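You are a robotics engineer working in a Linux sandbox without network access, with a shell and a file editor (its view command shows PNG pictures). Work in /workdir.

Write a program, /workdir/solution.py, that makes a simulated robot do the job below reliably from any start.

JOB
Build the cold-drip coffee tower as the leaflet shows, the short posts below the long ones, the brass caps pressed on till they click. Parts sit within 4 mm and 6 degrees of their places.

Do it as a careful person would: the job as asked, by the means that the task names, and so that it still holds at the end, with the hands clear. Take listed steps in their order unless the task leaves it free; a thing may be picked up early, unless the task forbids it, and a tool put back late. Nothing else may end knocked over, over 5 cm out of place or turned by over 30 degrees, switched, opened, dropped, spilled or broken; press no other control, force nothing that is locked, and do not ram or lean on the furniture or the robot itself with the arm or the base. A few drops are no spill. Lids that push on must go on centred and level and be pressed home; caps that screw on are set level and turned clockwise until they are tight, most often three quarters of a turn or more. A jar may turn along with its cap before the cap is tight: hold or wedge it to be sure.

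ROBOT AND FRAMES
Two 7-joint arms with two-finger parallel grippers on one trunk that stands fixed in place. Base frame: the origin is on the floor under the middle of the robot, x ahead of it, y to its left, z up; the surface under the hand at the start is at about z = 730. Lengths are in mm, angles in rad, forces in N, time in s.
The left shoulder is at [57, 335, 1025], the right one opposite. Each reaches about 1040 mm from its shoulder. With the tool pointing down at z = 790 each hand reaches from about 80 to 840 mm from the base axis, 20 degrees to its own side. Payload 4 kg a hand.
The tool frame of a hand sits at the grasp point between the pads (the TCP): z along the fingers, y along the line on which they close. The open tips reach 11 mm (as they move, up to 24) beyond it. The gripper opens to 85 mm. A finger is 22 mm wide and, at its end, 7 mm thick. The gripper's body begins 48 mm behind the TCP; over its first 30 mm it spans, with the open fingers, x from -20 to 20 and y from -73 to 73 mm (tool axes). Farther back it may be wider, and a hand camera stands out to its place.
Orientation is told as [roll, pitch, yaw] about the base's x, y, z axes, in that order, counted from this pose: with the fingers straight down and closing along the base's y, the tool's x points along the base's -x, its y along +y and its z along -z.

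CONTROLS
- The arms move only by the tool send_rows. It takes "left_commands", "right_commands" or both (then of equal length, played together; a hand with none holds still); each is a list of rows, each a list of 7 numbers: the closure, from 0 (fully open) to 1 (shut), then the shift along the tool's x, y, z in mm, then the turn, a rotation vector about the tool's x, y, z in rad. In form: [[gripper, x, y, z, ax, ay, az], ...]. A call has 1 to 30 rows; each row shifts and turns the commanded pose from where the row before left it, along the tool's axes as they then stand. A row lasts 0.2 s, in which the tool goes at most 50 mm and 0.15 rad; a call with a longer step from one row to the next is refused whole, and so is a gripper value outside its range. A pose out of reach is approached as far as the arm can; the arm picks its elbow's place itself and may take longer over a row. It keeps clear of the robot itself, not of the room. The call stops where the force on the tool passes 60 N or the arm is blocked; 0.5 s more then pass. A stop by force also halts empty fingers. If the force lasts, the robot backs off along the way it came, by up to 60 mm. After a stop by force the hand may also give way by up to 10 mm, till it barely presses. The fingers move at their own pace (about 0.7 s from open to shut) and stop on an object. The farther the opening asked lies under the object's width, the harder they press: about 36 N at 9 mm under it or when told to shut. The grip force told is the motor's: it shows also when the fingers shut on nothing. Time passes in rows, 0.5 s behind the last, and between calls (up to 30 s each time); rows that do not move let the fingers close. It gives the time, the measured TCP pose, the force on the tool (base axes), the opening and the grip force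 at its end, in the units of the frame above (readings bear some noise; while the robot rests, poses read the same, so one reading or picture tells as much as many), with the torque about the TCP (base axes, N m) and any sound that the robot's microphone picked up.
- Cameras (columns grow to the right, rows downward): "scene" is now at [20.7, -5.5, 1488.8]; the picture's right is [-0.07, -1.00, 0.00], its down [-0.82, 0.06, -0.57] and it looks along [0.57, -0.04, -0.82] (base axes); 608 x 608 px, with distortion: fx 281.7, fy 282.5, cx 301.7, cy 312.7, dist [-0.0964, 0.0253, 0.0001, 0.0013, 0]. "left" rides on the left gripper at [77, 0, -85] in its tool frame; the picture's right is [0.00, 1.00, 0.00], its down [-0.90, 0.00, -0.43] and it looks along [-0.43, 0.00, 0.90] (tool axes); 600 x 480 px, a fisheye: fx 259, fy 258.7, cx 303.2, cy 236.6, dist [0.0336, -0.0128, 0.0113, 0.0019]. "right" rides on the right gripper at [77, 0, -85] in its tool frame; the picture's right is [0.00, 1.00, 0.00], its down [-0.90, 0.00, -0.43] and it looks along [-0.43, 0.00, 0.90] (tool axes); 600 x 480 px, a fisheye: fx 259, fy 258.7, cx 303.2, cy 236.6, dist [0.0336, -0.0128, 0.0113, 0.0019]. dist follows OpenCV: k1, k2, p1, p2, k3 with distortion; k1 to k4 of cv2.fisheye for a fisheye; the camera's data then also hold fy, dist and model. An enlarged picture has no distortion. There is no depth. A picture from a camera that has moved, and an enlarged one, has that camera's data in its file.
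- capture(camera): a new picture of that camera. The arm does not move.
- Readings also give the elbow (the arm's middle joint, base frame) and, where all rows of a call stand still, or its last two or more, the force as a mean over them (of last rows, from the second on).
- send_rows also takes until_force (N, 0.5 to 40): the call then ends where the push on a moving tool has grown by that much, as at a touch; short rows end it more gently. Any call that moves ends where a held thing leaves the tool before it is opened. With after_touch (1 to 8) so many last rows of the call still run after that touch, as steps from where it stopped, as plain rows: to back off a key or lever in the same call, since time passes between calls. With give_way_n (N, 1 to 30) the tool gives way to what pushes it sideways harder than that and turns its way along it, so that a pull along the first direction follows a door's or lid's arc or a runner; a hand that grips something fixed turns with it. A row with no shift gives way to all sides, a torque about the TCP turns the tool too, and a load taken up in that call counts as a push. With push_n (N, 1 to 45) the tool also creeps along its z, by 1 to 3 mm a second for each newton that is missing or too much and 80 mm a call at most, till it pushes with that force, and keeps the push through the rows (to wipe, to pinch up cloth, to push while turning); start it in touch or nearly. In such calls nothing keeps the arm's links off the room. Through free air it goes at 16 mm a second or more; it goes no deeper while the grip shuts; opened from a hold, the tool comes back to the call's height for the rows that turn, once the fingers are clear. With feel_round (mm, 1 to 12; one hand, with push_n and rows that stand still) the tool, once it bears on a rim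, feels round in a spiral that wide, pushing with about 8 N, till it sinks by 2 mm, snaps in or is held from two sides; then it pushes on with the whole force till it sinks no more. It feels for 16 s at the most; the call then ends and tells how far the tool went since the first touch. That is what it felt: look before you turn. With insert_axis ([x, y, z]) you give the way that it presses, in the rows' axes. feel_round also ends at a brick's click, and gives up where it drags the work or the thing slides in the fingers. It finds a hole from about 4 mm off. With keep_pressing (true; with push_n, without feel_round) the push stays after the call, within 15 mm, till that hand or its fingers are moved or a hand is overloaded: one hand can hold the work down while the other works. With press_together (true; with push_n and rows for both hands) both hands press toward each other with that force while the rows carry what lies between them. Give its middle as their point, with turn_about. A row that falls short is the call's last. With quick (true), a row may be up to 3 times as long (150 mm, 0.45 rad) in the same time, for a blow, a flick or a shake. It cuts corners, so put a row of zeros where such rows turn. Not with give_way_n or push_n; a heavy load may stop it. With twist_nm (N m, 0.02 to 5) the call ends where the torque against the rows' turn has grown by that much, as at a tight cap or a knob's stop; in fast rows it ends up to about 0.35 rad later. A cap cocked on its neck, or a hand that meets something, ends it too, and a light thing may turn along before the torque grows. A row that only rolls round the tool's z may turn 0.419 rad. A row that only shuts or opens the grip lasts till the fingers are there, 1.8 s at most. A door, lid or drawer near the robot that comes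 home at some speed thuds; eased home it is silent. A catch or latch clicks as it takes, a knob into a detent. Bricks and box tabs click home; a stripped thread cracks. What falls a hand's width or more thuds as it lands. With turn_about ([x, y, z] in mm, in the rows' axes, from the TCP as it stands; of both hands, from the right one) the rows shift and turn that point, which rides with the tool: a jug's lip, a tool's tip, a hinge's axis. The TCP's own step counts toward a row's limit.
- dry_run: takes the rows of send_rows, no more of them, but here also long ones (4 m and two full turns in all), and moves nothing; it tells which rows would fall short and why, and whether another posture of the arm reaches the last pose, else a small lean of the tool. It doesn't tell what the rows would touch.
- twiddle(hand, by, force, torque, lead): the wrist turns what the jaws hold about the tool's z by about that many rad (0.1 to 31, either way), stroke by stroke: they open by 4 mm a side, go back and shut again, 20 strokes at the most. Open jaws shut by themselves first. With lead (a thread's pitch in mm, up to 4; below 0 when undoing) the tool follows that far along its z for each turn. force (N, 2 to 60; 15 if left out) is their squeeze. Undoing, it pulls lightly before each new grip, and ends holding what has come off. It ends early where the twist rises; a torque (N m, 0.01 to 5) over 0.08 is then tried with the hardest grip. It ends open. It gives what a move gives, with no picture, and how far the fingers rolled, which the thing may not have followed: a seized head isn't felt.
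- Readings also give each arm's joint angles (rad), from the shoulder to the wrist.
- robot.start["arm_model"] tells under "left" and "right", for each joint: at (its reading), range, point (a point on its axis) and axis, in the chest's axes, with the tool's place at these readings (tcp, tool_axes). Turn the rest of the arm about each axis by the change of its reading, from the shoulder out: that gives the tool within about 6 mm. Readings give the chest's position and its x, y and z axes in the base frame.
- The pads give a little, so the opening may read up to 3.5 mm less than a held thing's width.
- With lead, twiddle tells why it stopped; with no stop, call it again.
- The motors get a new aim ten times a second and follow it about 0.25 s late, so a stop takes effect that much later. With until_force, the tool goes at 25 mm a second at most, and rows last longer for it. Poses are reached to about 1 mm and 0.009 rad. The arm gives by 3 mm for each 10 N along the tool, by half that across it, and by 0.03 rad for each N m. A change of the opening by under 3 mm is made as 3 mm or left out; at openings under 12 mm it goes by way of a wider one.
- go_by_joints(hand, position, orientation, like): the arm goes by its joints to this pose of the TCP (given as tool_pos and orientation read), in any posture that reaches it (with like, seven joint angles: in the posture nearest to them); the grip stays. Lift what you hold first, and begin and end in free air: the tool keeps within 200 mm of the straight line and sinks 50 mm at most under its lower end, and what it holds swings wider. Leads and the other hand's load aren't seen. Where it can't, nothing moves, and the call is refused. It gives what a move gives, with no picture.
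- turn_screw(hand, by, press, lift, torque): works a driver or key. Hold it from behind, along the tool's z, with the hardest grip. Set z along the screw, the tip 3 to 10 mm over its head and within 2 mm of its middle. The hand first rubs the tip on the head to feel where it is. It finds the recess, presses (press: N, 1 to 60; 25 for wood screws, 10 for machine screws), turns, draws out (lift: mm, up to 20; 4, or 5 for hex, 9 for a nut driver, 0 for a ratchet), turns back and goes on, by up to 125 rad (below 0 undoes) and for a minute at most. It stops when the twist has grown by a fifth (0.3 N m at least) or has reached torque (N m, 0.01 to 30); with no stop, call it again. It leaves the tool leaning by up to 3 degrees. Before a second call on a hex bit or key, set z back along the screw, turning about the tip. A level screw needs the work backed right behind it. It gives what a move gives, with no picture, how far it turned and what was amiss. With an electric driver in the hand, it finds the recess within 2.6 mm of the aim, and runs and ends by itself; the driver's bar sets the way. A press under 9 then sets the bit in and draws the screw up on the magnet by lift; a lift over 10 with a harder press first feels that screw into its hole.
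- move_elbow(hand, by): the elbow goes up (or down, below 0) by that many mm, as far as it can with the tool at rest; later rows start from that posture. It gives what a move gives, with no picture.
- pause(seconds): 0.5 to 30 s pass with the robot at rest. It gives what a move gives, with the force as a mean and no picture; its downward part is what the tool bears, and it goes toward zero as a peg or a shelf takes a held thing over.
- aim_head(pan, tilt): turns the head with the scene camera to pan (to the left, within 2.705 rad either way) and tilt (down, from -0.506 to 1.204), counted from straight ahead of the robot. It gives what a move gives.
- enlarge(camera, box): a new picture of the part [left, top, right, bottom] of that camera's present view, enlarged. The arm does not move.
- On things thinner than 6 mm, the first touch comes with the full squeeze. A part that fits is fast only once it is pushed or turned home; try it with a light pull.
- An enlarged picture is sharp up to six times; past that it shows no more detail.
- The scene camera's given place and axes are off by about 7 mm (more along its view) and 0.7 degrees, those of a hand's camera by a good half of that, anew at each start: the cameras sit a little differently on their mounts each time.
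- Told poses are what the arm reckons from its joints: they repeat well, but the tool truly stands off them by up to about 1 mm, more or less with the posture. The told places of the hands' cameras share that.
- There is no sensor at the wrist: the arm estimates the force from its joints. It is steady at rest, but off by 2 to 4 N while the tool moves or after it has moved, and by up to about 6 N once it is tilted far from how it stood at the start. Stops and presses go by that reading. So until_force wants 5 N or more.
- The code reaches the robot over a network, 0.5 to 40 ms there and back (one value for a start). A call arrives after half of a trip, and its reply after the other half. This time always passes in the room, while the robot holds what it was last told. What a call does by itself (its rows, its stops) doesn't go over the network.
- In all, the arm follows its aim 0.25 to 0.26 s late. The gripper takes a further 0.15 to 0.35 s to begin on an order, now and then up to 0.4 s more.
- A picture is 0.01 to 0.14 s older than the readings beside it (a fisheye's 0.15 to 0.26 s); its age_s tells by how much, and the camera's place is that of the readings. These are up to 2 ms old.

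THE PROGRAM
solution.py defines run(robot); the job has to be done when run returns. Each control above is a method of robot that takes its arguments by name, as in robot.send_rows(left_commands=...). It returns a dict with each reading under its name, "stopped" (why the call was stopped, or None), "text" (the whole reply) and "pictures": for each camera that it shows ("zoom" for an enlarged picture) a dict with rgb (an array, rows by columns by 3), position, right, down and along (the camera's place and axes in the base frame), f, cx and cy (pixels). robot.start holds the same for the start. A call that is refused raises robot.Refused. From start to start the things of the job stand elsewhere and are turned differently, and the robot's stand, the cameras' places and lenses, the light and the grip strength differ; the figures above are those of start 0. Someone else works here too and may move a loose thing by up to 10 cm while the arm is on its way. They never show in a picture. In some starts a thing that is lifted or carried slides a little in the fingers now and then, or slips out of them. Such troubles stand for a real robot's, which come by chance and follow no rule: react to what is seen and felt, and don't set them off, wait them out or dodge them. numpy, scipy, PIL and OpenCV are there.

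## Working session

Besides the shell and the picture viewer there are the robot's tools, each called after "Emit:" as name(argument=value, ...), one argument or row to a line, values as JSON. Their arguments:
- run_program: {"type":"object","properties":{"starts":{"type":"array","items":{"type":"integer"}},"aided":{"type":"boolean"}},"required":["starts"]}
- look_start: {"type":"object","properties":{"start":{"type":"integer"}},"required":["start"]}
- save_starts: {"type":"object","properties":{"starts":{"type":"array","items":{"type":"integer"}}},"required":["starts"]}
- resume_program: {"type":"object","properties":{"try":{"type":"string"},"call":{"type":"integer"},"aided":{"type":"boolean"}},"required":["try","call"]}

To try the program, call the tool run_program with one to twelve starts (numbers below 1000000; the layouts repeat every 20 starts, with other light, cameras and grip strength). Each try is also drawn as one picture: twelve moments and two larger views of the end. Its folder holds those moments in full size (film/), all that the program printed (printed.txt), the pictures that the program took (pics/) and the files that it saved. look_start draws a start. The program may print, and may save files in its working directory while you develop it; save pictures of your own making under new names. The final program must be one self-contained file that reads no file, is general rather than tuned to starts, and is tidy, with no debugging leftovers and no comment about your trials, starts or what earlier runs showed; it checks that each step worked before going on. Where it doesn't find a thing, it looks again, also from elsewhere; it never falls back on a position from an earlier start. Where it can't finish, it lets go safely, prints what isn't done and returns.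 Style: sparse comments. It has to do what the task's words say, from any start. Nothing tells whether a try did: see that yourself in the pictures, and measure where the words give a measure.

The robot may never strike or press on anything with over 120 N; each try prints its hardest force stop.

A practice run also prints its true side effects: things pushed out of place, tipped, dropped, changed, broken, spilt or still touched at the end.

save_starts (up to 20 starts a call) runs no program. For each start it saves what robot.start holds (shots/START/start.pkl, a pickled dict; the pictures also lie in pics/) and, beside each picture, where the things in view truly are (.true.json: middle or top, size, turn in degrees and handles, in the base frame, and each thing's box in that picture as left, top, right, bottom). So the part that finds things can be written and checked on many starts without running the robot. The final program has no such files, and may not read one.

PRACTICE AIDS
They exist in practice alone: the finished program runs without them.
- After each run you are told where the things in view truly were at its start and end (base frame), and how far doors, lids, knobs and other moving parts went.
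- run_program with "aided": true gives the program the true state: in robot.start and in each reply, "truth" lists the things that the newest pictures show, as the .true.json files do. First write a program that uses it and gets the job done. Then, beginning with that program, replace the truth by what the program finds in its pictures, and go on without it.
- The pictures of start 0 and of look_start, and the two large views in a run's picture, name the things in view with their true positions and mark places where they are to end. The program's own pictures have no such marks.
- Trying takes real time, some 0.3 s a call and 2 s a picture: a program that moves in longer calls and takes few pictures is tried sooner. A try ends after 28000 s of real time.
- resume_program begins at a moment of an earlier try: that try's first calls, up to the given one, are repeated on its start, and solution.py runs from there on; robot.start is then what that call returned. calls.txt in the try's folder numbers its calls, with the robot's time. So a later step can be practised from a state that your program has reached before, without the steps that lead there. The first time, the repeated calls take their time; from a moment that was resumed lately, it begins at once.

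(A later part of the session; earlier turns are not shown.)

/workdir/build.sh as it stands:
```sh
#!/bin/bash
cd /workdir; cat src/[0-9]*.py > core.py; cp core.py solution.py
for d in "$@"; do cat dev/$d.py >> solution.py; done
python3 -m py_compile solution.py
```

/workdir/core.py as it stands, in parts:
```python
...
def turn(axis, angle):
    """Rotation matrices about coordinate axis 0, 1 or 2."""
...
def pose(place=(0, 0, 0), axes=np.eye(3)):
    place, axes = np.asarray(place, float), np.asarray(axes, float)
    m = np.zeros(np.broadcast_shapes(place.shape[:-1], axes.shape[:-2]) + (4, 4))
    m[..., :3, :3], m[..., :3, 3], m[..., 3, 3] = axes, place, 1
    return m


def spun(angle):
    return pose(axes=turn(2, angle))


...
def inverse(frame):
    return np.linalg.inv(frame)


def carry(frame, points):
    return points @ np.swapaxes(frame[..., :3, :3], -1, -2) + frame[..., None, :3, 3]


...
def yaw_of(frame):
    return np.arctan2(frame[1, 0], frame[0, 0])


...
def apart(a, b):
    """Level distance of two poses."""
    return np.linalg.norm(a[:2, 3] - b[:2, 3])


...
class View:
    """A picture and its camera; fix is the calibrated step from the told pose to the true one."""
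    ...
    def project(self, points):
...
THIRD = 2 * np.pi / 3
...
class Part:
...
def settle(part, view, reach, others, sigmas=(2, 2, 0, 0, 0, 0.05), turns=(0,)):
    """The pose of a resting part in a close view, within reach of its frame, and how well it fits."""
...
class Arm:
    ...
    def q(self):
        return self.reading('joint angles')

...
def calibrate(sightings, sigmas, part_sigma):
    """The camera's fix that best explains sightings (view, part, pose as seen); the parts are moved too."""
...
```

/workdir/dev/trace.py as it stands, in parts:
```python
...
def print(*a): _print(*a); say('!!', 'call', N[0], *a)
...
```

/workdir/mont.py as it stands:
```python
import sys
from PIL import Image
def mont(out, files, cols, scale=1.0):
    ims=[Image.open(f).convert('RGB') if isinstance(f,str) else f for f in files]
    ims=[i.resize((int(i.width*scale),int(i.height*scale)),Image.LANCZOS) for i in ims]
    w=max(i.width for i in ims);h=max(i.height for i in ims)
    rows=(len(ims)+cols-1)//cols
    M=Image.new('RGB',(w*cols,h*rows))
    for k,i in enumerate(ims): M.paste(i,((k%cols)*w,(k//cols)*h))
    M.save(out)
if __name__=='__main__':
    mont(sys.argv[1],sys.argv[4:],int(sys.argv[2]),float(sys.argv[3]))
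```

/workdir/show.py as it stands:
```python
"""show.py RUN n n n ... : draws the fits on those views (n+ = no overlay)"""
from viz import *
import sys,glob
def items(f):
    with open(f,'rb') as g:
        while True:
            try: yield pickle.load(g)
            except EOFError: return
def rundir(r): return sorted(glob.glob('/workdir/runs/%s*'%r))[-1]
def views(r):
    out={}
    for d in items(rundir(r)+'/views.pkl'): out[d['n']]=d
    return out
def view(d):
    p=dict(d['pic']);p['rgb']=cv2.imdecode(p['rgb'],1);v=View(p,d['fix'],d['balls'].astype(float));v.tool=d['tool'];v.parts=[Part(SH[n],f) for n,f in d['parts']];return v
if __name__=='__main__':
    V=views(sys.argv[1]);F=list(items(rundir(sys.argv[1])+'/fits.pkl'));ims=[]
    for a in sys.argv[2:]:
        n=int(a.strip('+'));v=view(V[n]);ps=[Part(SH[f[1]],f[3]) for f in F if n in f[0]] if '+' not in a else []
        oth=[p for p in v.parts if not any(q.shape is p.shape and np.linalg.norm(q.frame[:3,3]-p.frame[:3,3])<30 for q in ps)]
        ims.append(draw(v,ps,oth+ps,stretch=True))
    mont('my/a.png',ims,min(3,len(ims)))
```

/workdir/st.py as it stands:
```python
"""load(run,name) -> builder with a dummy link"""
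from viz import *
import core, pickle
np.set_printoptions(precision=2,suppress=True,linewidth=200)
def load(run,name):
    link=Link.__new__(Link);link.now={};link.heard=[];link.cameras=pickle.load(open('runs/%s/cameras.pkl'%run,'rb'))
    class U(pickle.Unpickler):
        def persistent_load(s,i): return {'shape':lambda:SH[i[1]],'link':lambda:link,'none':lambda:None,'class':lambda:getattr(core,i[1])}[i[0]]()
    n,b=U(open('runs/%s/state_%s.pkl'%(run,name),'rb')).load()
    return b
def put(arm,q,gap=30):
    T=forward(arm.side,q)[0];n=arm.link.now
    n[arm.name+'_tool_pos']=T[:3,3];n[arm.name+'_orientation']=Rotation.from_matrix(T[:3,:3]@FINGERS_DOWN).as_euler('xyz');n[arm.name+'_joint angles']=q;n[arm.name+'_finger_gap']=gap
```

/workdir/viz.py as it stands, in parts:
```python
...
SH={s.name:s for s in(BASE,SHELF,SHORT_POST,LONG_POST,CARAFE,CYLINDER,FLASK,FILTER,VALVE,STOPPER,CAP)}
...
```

Emit:
run_program(
  starts=[57],
  aided=true,
)

```text
start 57: the program crashed; ended at 10 s after 10 calls; force stops 0; side effects: none; picture: runs/023_start57/film.png
truly, at the start (base frame, mm): tower base middle [623.0, -33.0, 749.0], turned -90.0 degrees; glass carafe middle [455.0, -139.0, 773.0], turned -75.0 degrees; short post middle [436.0, 257.0, 808.0], turned -92.0 degrees; short post middle [434.0, 197.0, 808.0], turned -92.0 degrees; short post middle [431.0, 137.0, 808.0], turned -92.0 degrees; round shelf middle [628.0, 167.0, 736.0], turned -88.0 degrees; long post middle [496.0, 255.0, 828.0], turned -92.0 degrees; long post middle [493.0, 195.0, 828.0], turned -92.0 degrees; long post middle [491.0, 135.0, 828.0], turned -92.0 degrees; round shelf middle [627.0, -237.0, 736.0], turned 172.0 degrees; glass cylinder middle [479.0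, -281.0, 775.0], turned -111.0 degrees; coffee filter middle [470.0, -31.0, 772.0], turned 83.0 degrees; drip valve middle [462.0, -405.0, 760.0], turned -88.0 degrees; water flask middle [536.0, -402.0, 811.0], turned -88.0 degrees; flask stopper middle [404.0, -329.0, 745.0], turned 90.0 degrees; brass cap middle [464.0, 374.0, 739.0], turned 152.0 degrees
truly, at the end (base frame, mm): tower base middle [623.0, -33.0, 749.0], turned -90.0 degrees; glass carafe middle [455.0, -139.0, 773.0], turned -75.0 degrees; short post middle [436.0, 257.0, 808.0], turned -92.0 degrees; short post middle [434.0, 197.0, 808.0], turned -92.0 degrees; short post middle [431.0, 137.0, 808.0], turned -92.0 degrees; round shelf middle [628.0, 167.0, 736.0], turned -88.0 degrees; long post middle [496.0, 255.0, 828.0], turned -92.0 degrees; long post middle [493.0, 195.0, 828.0], turned -92.0 degrees; long post middle [491.0, 135.0, 828.0], turned -92.0 degrees; round shelf middle [627.0, -237.0, 736.0], turned 172.0 degrees; glass cylinder middle [479.0, -281.0, 775.0], turned -111.0 degrees; coffee filter middle [470.0, -31.0, 772.0], turned 83.0 degrees; drip valve middle [462.0, -405.0, 760.0], turned -88.0 degrees; water flask middle [536.0, -402.0, 811.0], turned -88.0 degrees; flask stopper middle [404.0, -329.0, 745.0], turned 90.0 degrees; brass cap middle [464.0, 374.0, 739.0], turned 152.0 degrees
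Traceback (most recent call last):
  File "solution.py", line 5, in run
    raise RuntimeError('look-around only')
RuntimeError: look-around only
```

```bash
cd /workdir && ./build.sh trace drop; ls runs/023_start57/pics/*scene.png; python3 mont.py my/a.png 3 0.9 $(ls runs/023_start57/pics/*scene.png | tail -5)
```

```text
runs/023_start57/pics/000_scene.png
runs/023_start57/pics/002_scene.png
runs/023_start57/pics/004_scene.png
runs/023_start57/pics/006_scene.png
runs/023_start57/pics/008_scene.png
runs/023_start57/pics/010_scene.png
```

View /workdir/my/a.png

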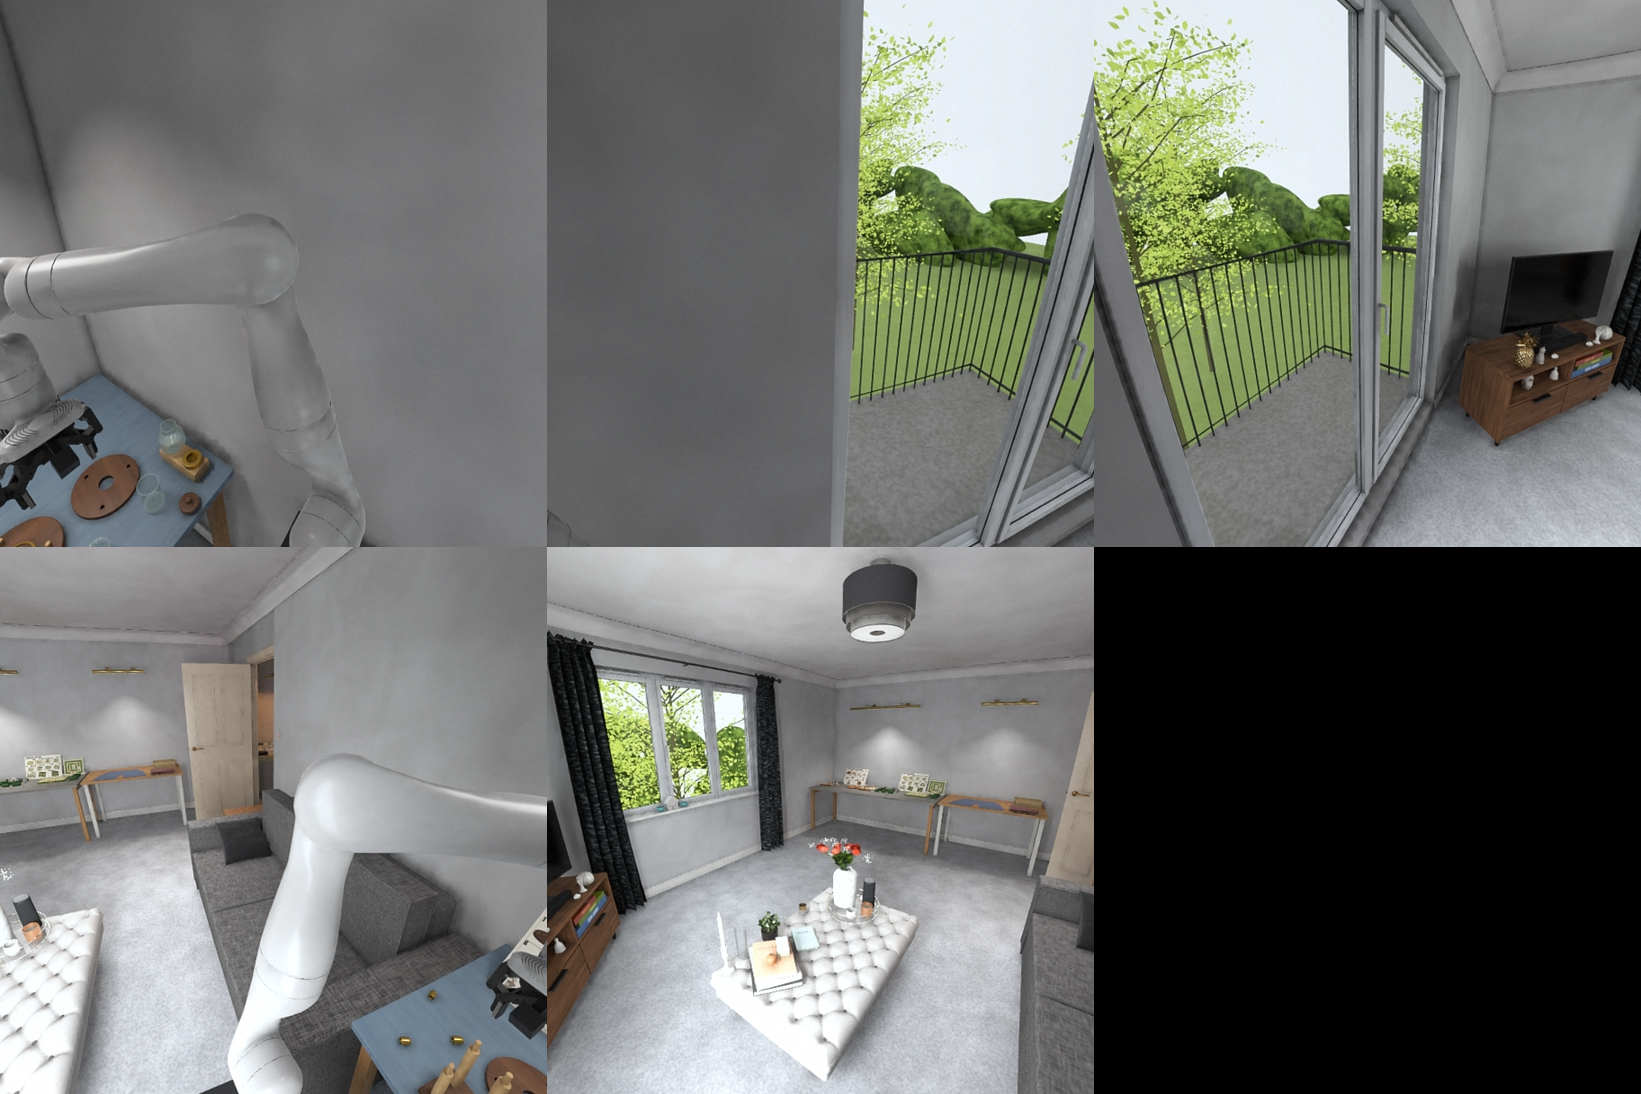

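```bash
cd /workdir && cat > t32.py <<'E'
from st import *
from show import views,view,items,rundir
import sys,glob
ims=[]
for run in sys.argv[1:]:
    run=rundir(run).split('/')[-1];b=load(run,'0');F,h=b.room.table
    sc=[d for d in items('runs/%s/views.pkl'%run) if d['arm']=='scene'][:3][-1];v=view(sc);v=View(v.picture,b.surveyor.scene_fix)
    im=np.uint8(v.picture['rgb']).copy()
    c=np.array([[1,1,0],[1,-1,0],[-1,-1,0],[-1,1,0]])*[*h,0]
    cv2.polylines(im,[v.project(carry(F,c)).astype(np.int32)],True,(255,255,0),1)
    print(run,F[:2,3].round(),'yaw %.1f'%np.degrees(yaw_of(F)),h.round(),'fix',b.surveyor.scene_fix[:3].round(),np.degrees(b.surveyor.scene_fix[3:]).round(1))
    ims.append(Image.fromarray(im))
from mont import mont as M
M('my/a.png',ims[:4],2,0.5)
E
python3 t32.py 022_start57 022_start58 021_start48 022_start53 022_start54 022_start55 022_start56 022_start59 022_start60 021_start4{5,6,7,9} 021_start5{0,1,2} 020_start4{1,2,3,4}
```

```text
022_start57 [730.   5.] yaw 2.9 [383. 495.] fix [ 5. 54. 20.] [ 1.9 -0.2 -0.2]
022_start58 [677. -98.] yaw 0.6 [367. 482.] fix [-5. 18.  3.] [ 0.7  0.1 -0. ]
021_start48 [626.   6.] yaw -0.3 [358. 477.] fix [-13. -19.   1.] [-0.2 -0.5  0.6]
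022_start53 [772.   8.] yaw 0.0 [362. 478.] fix [ 2. -9. -8.] [-0.5  0.5  0.4]
022_start54 [771.   8.] yaw 0.4 [362. 479.] fix [-1. -3. 14.] [0.5 0.5 0.1]
022_start55 [822.   6.] yaw 0.0 [364. 476.] fix [ 2.  1. -7.] [-0.1  0.5  1. ]
022_start56 [724.   6.] yaw 0.0 [362. 476.] fix [ 6.  1. -6.] [ 0.  -0.1 -0.7]
022_start59 [726.   8.] yaw 0.0 [364. 478.] fix [ 4.  2. -5.] [ 0.2 -0.2  0.4]
022_start60 [774. -44.] yaw 0.0 [364. 478.] fix [ 4.  2. -9.] [-0.3  0.4 -0.3]
021_start45 [626.   6.] yaw 0.0 [364. 480.] fix [-4. -2.  1.] [-0.  -0.2  0.6]
021_start46 [826.   6.] yaw 0.0 [368. 480.] fix [-3. -4. -3.] [-0.6 -0.1  0.1]
021_start47 [722.   8.] yaw 0.0 [356. 478.] fix [  3.  -9. -22.] [-0.7 -0.2  0.1]
021_start49 [822. -42.] yaw 0.5 [364. 478.] fix [-1. -4.  7.] [ 0.2 -0.5 -0.3]
021_start50 [728. -94.] yaw 0.0 [366. 480.] fix [-1.  2. -3.] [-0.1  0.3  0.5]
021_start51 [822.   8.] yaw 0.8 [370. 481.] fix [5. 5. 6.] [ 0.2  0.2 -0.3]
021_start52 [722.   8.] yaw 0.5 [356. 479.] fix [-11. -16. -12.] [-0.6 -0.4 -0.4]
020_start41 [730. -42.] yaw 0.0 [376. 484.] fix [ 3. 26. -9.] [ 0.1 -0.5 -0.4]
020_start42 [774. -44.] yaw 0.0 [364. 478.] fix [ 5. -4. -1.] [-0.1 -0.1 -1.2]
020_start43 [720.   6.] yaw 0.0 [362. 476.] fix [  2.  -5. -13.] [-0.4 -0.3 -0.2]
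020_start44 [771. -44.] yaw 0.5 [365. 479.] fix [ 1. -4. -0.] [-0.9 -0.3 -0.7]
```

View /workdir/my/a.png

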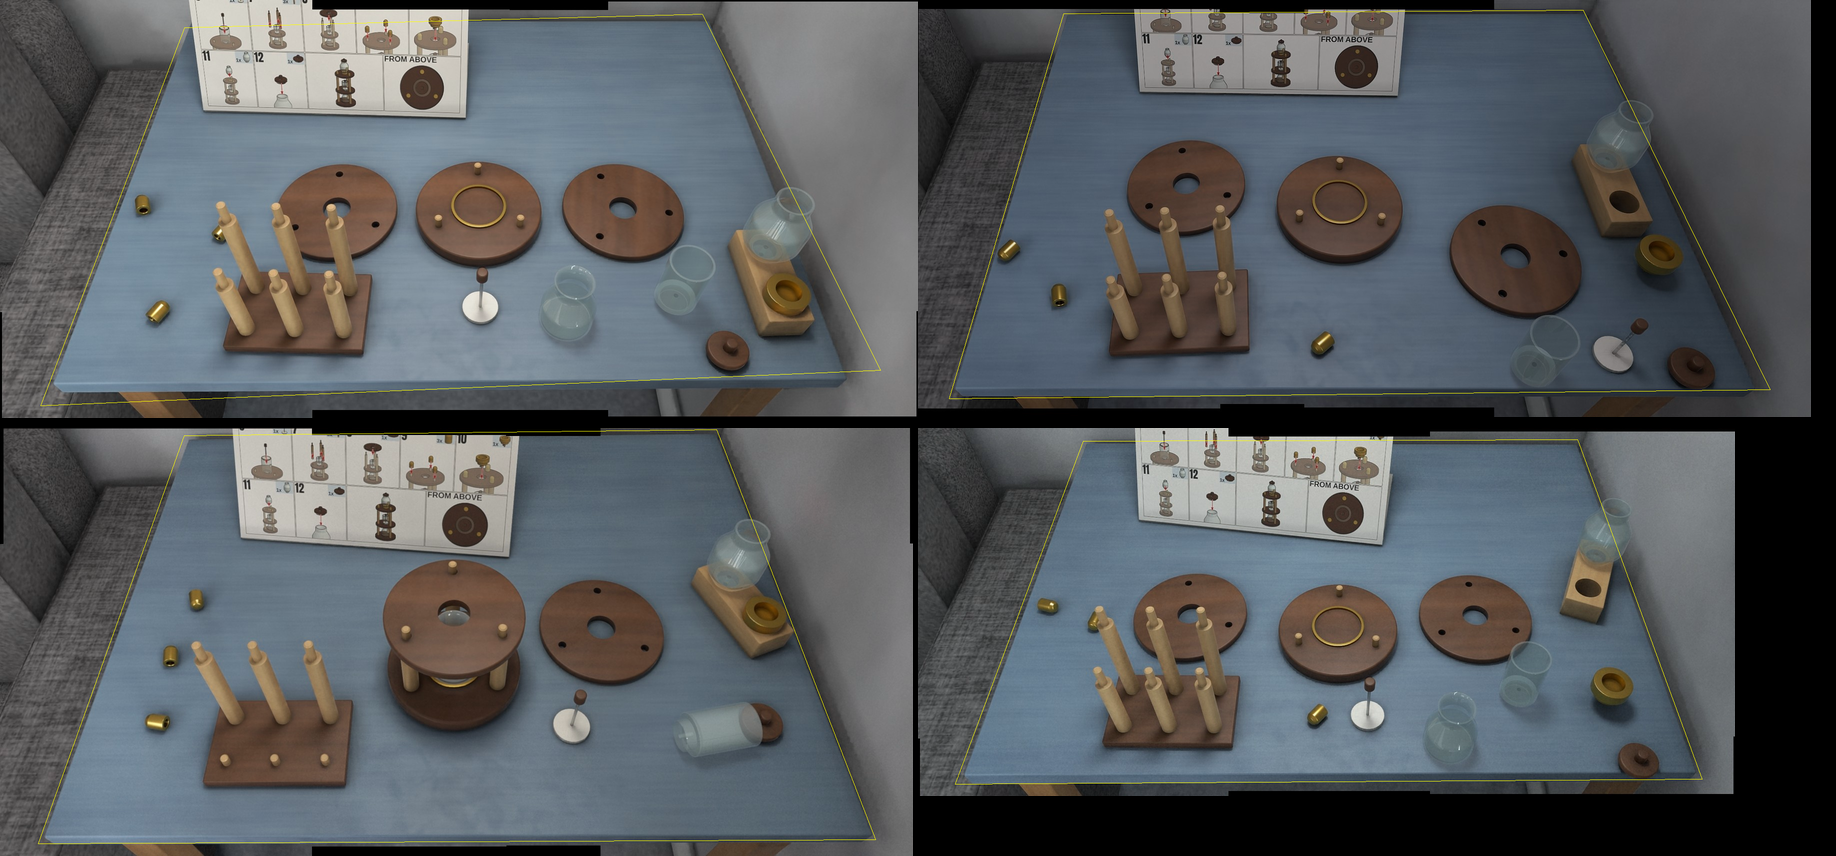

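```bash
cd /workdir && for r in 022_start57 020_start41 021_start48 021_start47 022_start54; do grep -B4 "^CAL" runs/$r/log.txt | sed -n '6,11p' | sed 's/  */ /g; s/\[(.*//' | cut -c1-170; done
```

```text
--
 SCENE 40
 settle 40 tower base [652.1 -31. 730. ] moved [-1. -0.6 0. ] rot [0. 0. 0.] 0.56 ERR [29.1 2. -7. ] tilt 0/0
 settle 40 round shelf [ 655.2 -246.7 730. ] moved [-0.5 -4.3 0. ] rot [ 0. 0. -1.3] 0.55 ERR [28.2 -9.7 0. ] tilt 0/0
 settle 40 round shelf [656.9 179.3 730. ] moved [ 1.2 -0.9 0. ] rot [0. 0. 0.8] 0.48 ERR [28.9 12.3 0. ] tilt 0/0
CAL [ 5.4 54.3 20.3] [ 1.9 -0.2 -0.2] err 1.55 3 
--
 SCENE 40
 settle 40 tower base [608.4 -39.3 730. ] moved [0.6 0.3 0. ] rot [ 0. 0. -1.2] 0.76 ERR [27.4 -5.3 -7. ] tilt 0/0
 settle 40 round shelf [ 656.1 -251.8 730. ] moved [ 0.9 -0.1 0. ] rot [ 0. 0. -1.] 0.83 ERR [28.1 -8.8 0. ] tilt 0/0
 settle 40 round shelf [666.5 164. 730. ] moved [1.7 0.6 0. ] rot [ 0. 0. -0.3] 0.67 ERR [30.5 -3. 0. ] tilt 0/0
CAL [ 3.4 25.9 -8.5] [ 0.1 -0.5 -0.4] err 0.52 3 
--
 SCENE 41
 settle 41 tower base [473.5 -16.9 730. ] moved [-1.5 -0.4 0. ] rot [0. 0. 0.3] 0.81 ERR [-16.5 -21.9 -7. ] tilt 0/0
 settle 41 round shelf [ 536. -221.6 730. ] moved [-1.5 -0.1 0. ] rot [ 0. 0. -0.4] 0.89 ERR [-15. -20.6 0. ] tilt 0/0
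 settle 41 round shelf [535.7 193.3 730. ] moved [-1.8 -1.2 0. ] rot [0. 0. 0.4] 0.65 ERR [-19.3 -26.7 0. ] tilt 0/0
CAL [-12.8 -18.6 1. ] [-0.2 -0.5 0.6] err 0.50 3 
--
 SCENE 35
 settle 35 tower base [594.5 4.5 730. ] moved [-0.5 0.5 0. ] rot [ 0. 0. -0.1] 0.80 ERR [ 4.5 -0.5 -7. ] tilt 0/0
 settle 35 round shelf [ 713.5 -224.6 730. ] moved [-0.5 -1.1 0. ] rot [0. 0. 0.3] 0.89 ERR [2.5 3.4 0. ] tilt 0/0
 settle 35 round shelf [683.4 265.8 730. ] moved [-0.6 -0.7 0. ] rot [0. 0. 0.5] 0.74 ERR [ 4.4 -8.2 0. ] tilt 0/0
CAL [ 3.3 -9.2 -22. ] [-0.7 -0.2 0.1] err 0.85 3 
--
 SCENE 36
 settle 36 tower base [625.2 12.4 730. ] moved [0.2 0.9 0. ] rot [0. 0. 0.6] 0.92 ERR [-14.8 7.4 -7. ] tilt 0/0
 settle 36 round shelf [ 705.8 -178.2 730. ] moved [0.3 0.3 0. ] rot [ 0. 0. -0.4] 0.96 ERR [-16.2 7.8 0. ] tilt 0/0
 settle 36 round shelf [679.9 253.5 730. ] moved [-0.6 0.5 0. ] rot [ 0. 0. -1.3] 0.69 ERR [-15.1 10.5 0. ] tilt 0/0
CAL [-0.8 -2.6 14. ] [0.5 0.5 0.1] err 0.21 3 
```

```bash
cd /workdir && cat viz.py | head -40; cat > t33.py <<'E'
"""scene calibration on logged runs"""
from st import *
from show import views,view,items,rundir
import sys,glob,re
def scene(run):
    sc=[]
    for d in items('runs/%s/views.pkl'%run):
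        if d['arm']=='scene':
            sc.append(d)
            if len(sc)==2: break
    return sc
def anchors(run):
    l=[l for l in open('runs/%s/log.txt'%run) if l.startswith('CAL')][0]
    return [Part(SH[n],pose([float(x),float(y),730],turn(2,np.radians(float(a))))) for n,x,y,a in re.findall(r"\('([a-z ]+)', array\(\[\s*(\S+?)\s*,\s*(\S+?)\s*\]\), (\S+?)\)",l)]
if __name__=='__main__':
  data={}
  for run in sorted(r.split('/')[-1] for r in glob.glob('runs/02[012]_*')):
    d=scene(run)[1];data[run]=(d,anchors(run) and [(p.shape.name,p.frame) for p in anchors(run)])
  pickle.dump(data,open('my/scenes.pkl','wb'));print(len(data))
E
python3 t33.py; cat > t34.py <<'E'
from st import *
from show import view
import sys
np.set_printoptions(precision=1)
data=pickle.load(open('my/scenes.pkl','rb'))
for run,(d,anc) in data.items():
    v=view(d);pic=v.picture;A=[Part(SH[n],f) for n,f in anc];fix=np.zeros(6);out=[]
    start={p:min([q.frame for q in v.parts if q.shape is p.shape],key=lambda f:apart(f,p.frame)) for p in A}
    for it in range(3):
        v=View(pic,fix);S=[];fits=[]
        for p in A:
            seen,fit=settle(Part(p.shape,start[p] if it==0 else p.frame),v,3,[],(3,3,3,0,0,0.05) )
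            fits.append(fit);S.append((v,p,seen@spun(THIRD*np.round(yaw_of(inverse(seen)@p.frame)/THIRD))))
        fix,_,err=calibrate(S,np.array([7,7,25,.012,.012,.012]),0.01);out.append('%.2f/%.2f'%(np.mean(fits),err))
    v=View(pic,fix)
    print(run,out,fix[:3],np.degrees(fix[3:]),'eye shift',v.eye-v.told[:3,3],flush=True)
E
python3 t34.py
```

```text
from core import *
from PIL import Image
from mont import mont
def draw(v,parts,others=(),k=1.0,crop=None,stretch=False):
    im=v.picture['rgb'].astype(float)
    if stretch:
        lo,hi=np.percentile(im,[1,99]);im=(im-lo)/(hi-lo)*255
    im=cv2.resize(np.clip(im,0,255).astype(np.uint8),None,fx=k,fy=k,interpolation=cv2.INTER_CUBIC);U=[]
    for p in parts:
        pts,t=outline(p.shape,p.frame,v,[o for o in others if o is not p])
        for u in (v.project(carry(p.frame,pts))+.5)*k: cv2.circle(im,tuple(u.astype(int)),1,(255,0,255),-1);U.append(u)
    im=Image.fromarray(im)
    if crop and U:
        c=(np.min(U,0)+np.max(U,0))/2;h=max(np.ptp(U,axis=0).max()/2*1.15,40)
        im=im.crop((int(c[0]-h),int(c[1]-h),int(c[0]+h),int(c[1]+h))).resize((crop,crop),Image.LANCZOS)
    return im
import json,pickle
SH={s.name:s for s in(BASE,SHELF,SHORT_POST,LONG_POST,CARAFE,CYLINDER,FLASK,FILTER,VALVE,STOPPER,CAP)}
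def true_frame(o):
    sh=SH[o['name']]
    if o['tilt']<5: return pose([*o['centre'][:2],o['foot_top_z'][0]],turn(2,np.radians(o['yaw']+90)))
    A=turn(2,np.radians(o['yaw']))@turn(1,np.radians(o['tilt']));return pose(o['centre']-A[:,2]*sh.height/2,A)
def truth(s):
    seen={}
    for c in('scene','left','right'):
        for o in json.load(open(f'/workdir/shots/{s%20}/pics/000_{c}.true.json'))['things']: seen[o['name'],tuple(o['centre'])]=o
    return [Part(SH[o['name']],true_frame(o)) for o in seen.values()]
20
020_start41 ['0.09/0.55', '0.09/0.43', '0.10/0.52'] [50.9  9.5  4. ] [ 0.4 -3.1  0. ] eye shift [ -5.  -50.9  -8.9]
020_start42 ['0.68/0.71', '0.77/0.33', '0.83/0.17'] [ 3.6 -8.3 -3.1] [-0.3 -0.  -1.1] eye shift [ 4.8 -3.6  7.4]
020_start43 ['0.87/0.19', '0.91/0.09', '0.91/0.07'] [  0.7  -1.3 -15.7] [-0.2 -0.2 -0.2] eye shift [-8.5 -0.7 13.2]
020_start44 ['0.20/0.55', '0.29/0.53', '0.38/0.30'] [-4.9 20.3  8.3] [ 0.8  0.1 -0.2] eye shift [-11.1   4.9 -18.9]
021_start45 ['0.59/0.28', '0.81/0.27', '0.90/0.23'] [-1.5 -4.7  0.7] [-0.2 -0.4  0.6] eye shift [4.1 1.5 2.3]
021_start46 ['0.49/0.44', '0.60/0.35', '0.70/0.39'] [-10.8  -2.7  -5.6] [-0.5  0.4 -0.1] eye shift [-1.3 10.8  6.1]
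021_start47 ['0.79/0.43', '0.91/0.17', '0.91/0.05'] [  3.    4.3 -24.4] [-0.  -0.2 -0. ] eye shift [-18.3  -3.   16.8]
021_start48 ['0.09/0.81', '0.09/0.46', '0.11/0.40'] [-24.   -9.5  12.8] [-0.5  1.2 -0.8] eye shift [15.4 23.9 -4.4]
021_start49 ['0.28/0.23', '0.29/0.59', '0.34/0.83'] [ -4.7 -45.2 -20.5] [-2.4 -0.  -0.6] eye shift [23.5  4.7 43.7]
021_start50 ['0.78/0.33', '0.90/0.15', '0.90/0.09'] [ 0.1 -1.3 -2.9] [-0.3  0.2  0.5] eye shift [-0.7 -0.1  3.1]
021_start51 ['0.55/0.43', '0.69/0.50', '0.72/0.44'] [22.8 -9.  -5.3] [-0.6 -0.8 -0.3] eye shift [  3.9 -22.8   9.7]
021_start52 ['0.16/0.39', '0.22/0.43', '0.24/0.32'] [-29.5  12.   18.5] [ 0.8  1.3 -0.3] eye shift [  1.7  29.5 -22. ]
022_start53 ['0.29/0.47', '0.55/0.48', '0.85/0.16'] [-3.4 -0.1 -7.8] [0.  0.8 0.4] eye shift [-4.7  3.4  6.3]
022_start54 ['0.28/0.63', '0.29/0.69', '0.32/0.69'] [ 4.8 20.8 10.1] [ 1.4  0.1 -0.6] eye shift [-10.5  -4.8 -20.6]
022_start55 ['0.31/0.85', '0.44/0.58', '0.58/0.50'] [-5.4 21.2  9.5] [1.1 0.7 0.7] eye shift [-11.1   5.4 -20.3]
022_start56 ['0.82/0.18', '0.84/0.08', '0.85/0.09'] [  3.7  -1.1 -10.1] [-0.1  0.1 -0.8] eye shift [-5.2 -3.7  8.7]
022_start57 ['0.12/0.42', '0.16/0.60', '0.19/0.45'] [10.1 23.5 -1.4] [ 1.  -0.5 -0.1] eye shift [-19.5 -10.1 -13.2]
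022_start58 ['0.61/0.44', '0.90/0.30', '0.92/0.08'] [-0.1  1.6  4.8] [-0.3 -0.2  0.1] eye shift [ 1.6  0.1 -4.8]
022_start59 ['0.90/0.10', '0.90/0.06', '0.90/0.04'] [ 5.6 -0.9 -9.3] [ 0.  -0.2  0.4] eye shift [-5.  -5.6  8. ]
022_start60 ['0.26/0.53', '0.32/0.52', '0.53/0.46'] [  5.7  -9.3 -13.4] [-0.7  0.2  0.3] eye shift [-0.7 -5.7 16.3]
```

```bash
cd /workdir && wc -l src/*.py && cat t34.py && cat t33.py
```

```text
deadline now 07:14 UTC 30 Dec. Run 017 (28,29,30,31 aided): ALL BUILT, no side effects
Run 018: drop injection (trace drop) 32,33,34,36
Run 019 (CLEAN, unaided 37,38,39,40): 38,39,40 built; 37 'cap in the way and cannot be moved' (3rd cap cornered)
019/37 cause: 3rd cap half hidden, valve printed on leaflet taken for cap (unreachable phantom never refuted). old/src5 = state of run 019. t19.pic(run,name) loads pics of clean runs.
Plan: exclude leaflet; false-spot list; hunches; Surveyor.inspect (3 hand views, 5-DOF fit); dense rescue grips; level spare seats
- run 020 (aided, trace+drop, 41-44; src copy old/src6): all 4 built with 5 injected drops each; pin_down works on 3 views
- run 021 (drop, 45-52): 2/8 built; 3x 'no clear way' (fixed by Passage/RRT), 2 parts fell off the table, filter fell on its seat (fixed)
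   107 src/1_geometry.py
   242 src/2_arm.py
    85 src/3_seeing.py
   466 src/4_shapes.py
   313 src/5_finding.py
   203 src/6_robot.py
   234 src/7_planning.py
   169 src/8_surveying.py
   340 src/9_building.py
  2159 total
from st import *
from show import view
import sys
np.set_printoptions(precision=1)
data=pickle.load(open('my/scenes.pkl','rb'))
for run,(d,anc) in data.items():
    v=view(d);pic=v.picture;A=[Part(SH[n],f) for n,f in anc];fix=np.zeros(6);out=[]
    start={p:min([q.frame for q in v.parts if q.shape is p.shape],key=lambda f:apart(f,p.frame)) for p in A}
    for it in range(3):
        v=View(pic,fix);S=[];fits=[]
        for p in A:
            seen,fit=settle(Part(p.shape,start[p] if it==0 else p.frame),v,3,[],(3,3,3,0,0,0.05) )
            fits.append(fit);S.append((v,p,seen@spun(THIRD*np.round(yaw_of(inverse(seen)@p.frame)/THIRD))))
        fix,_,err=calibrate(S,np.array([7,7,25,.012,.012,.012]),0.01);out.append('%.2f/%.2f'%(np.mean(fits),err))
    v=View(pic,fix)
    print(run,out,fix[:3],np.degrees(fix[3:]),'eye shift',v.eye-v.told[:3,3],flush=True)
"""scene calibration on logged runs"""
from st import *
from show import views,view,items,rundir
import sys,glob,re
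def scene(run):
    sc=[]
    for d in items('runs/%s/views.pkl'%run):
        if d['arm']=='scene':
            sc.append(d)
            if len(sc)==2: break
    return sc
def anchors(run):
    l=[l for l in open('runs/%s/log.txt'%run) if l.startswith('CAL')][0]
    return [Part(SH[n],pose([float(x),float(y),730],turn(2,np.radians(float(a))))) for n,x,y,a in re.findall(r"\('([a-z ]+)', array\(\[\s*(\S+?)\s*,\s*(\S+?)\s*\]\), (\S+?)\)",l)]
if __name__=='__main__':
  data={}
  for run in sorted(r.split('/')[-1] for r in glob.glob('runs/02[012]_*')):
    d=scene(run)[1];data[run]=(d,anchors(run) and [(p.shape.name,p.frame) for p in anchors(run)])
  pickle.dump(data,open('my/scenes.pkl','wb'));print(len(data))
```

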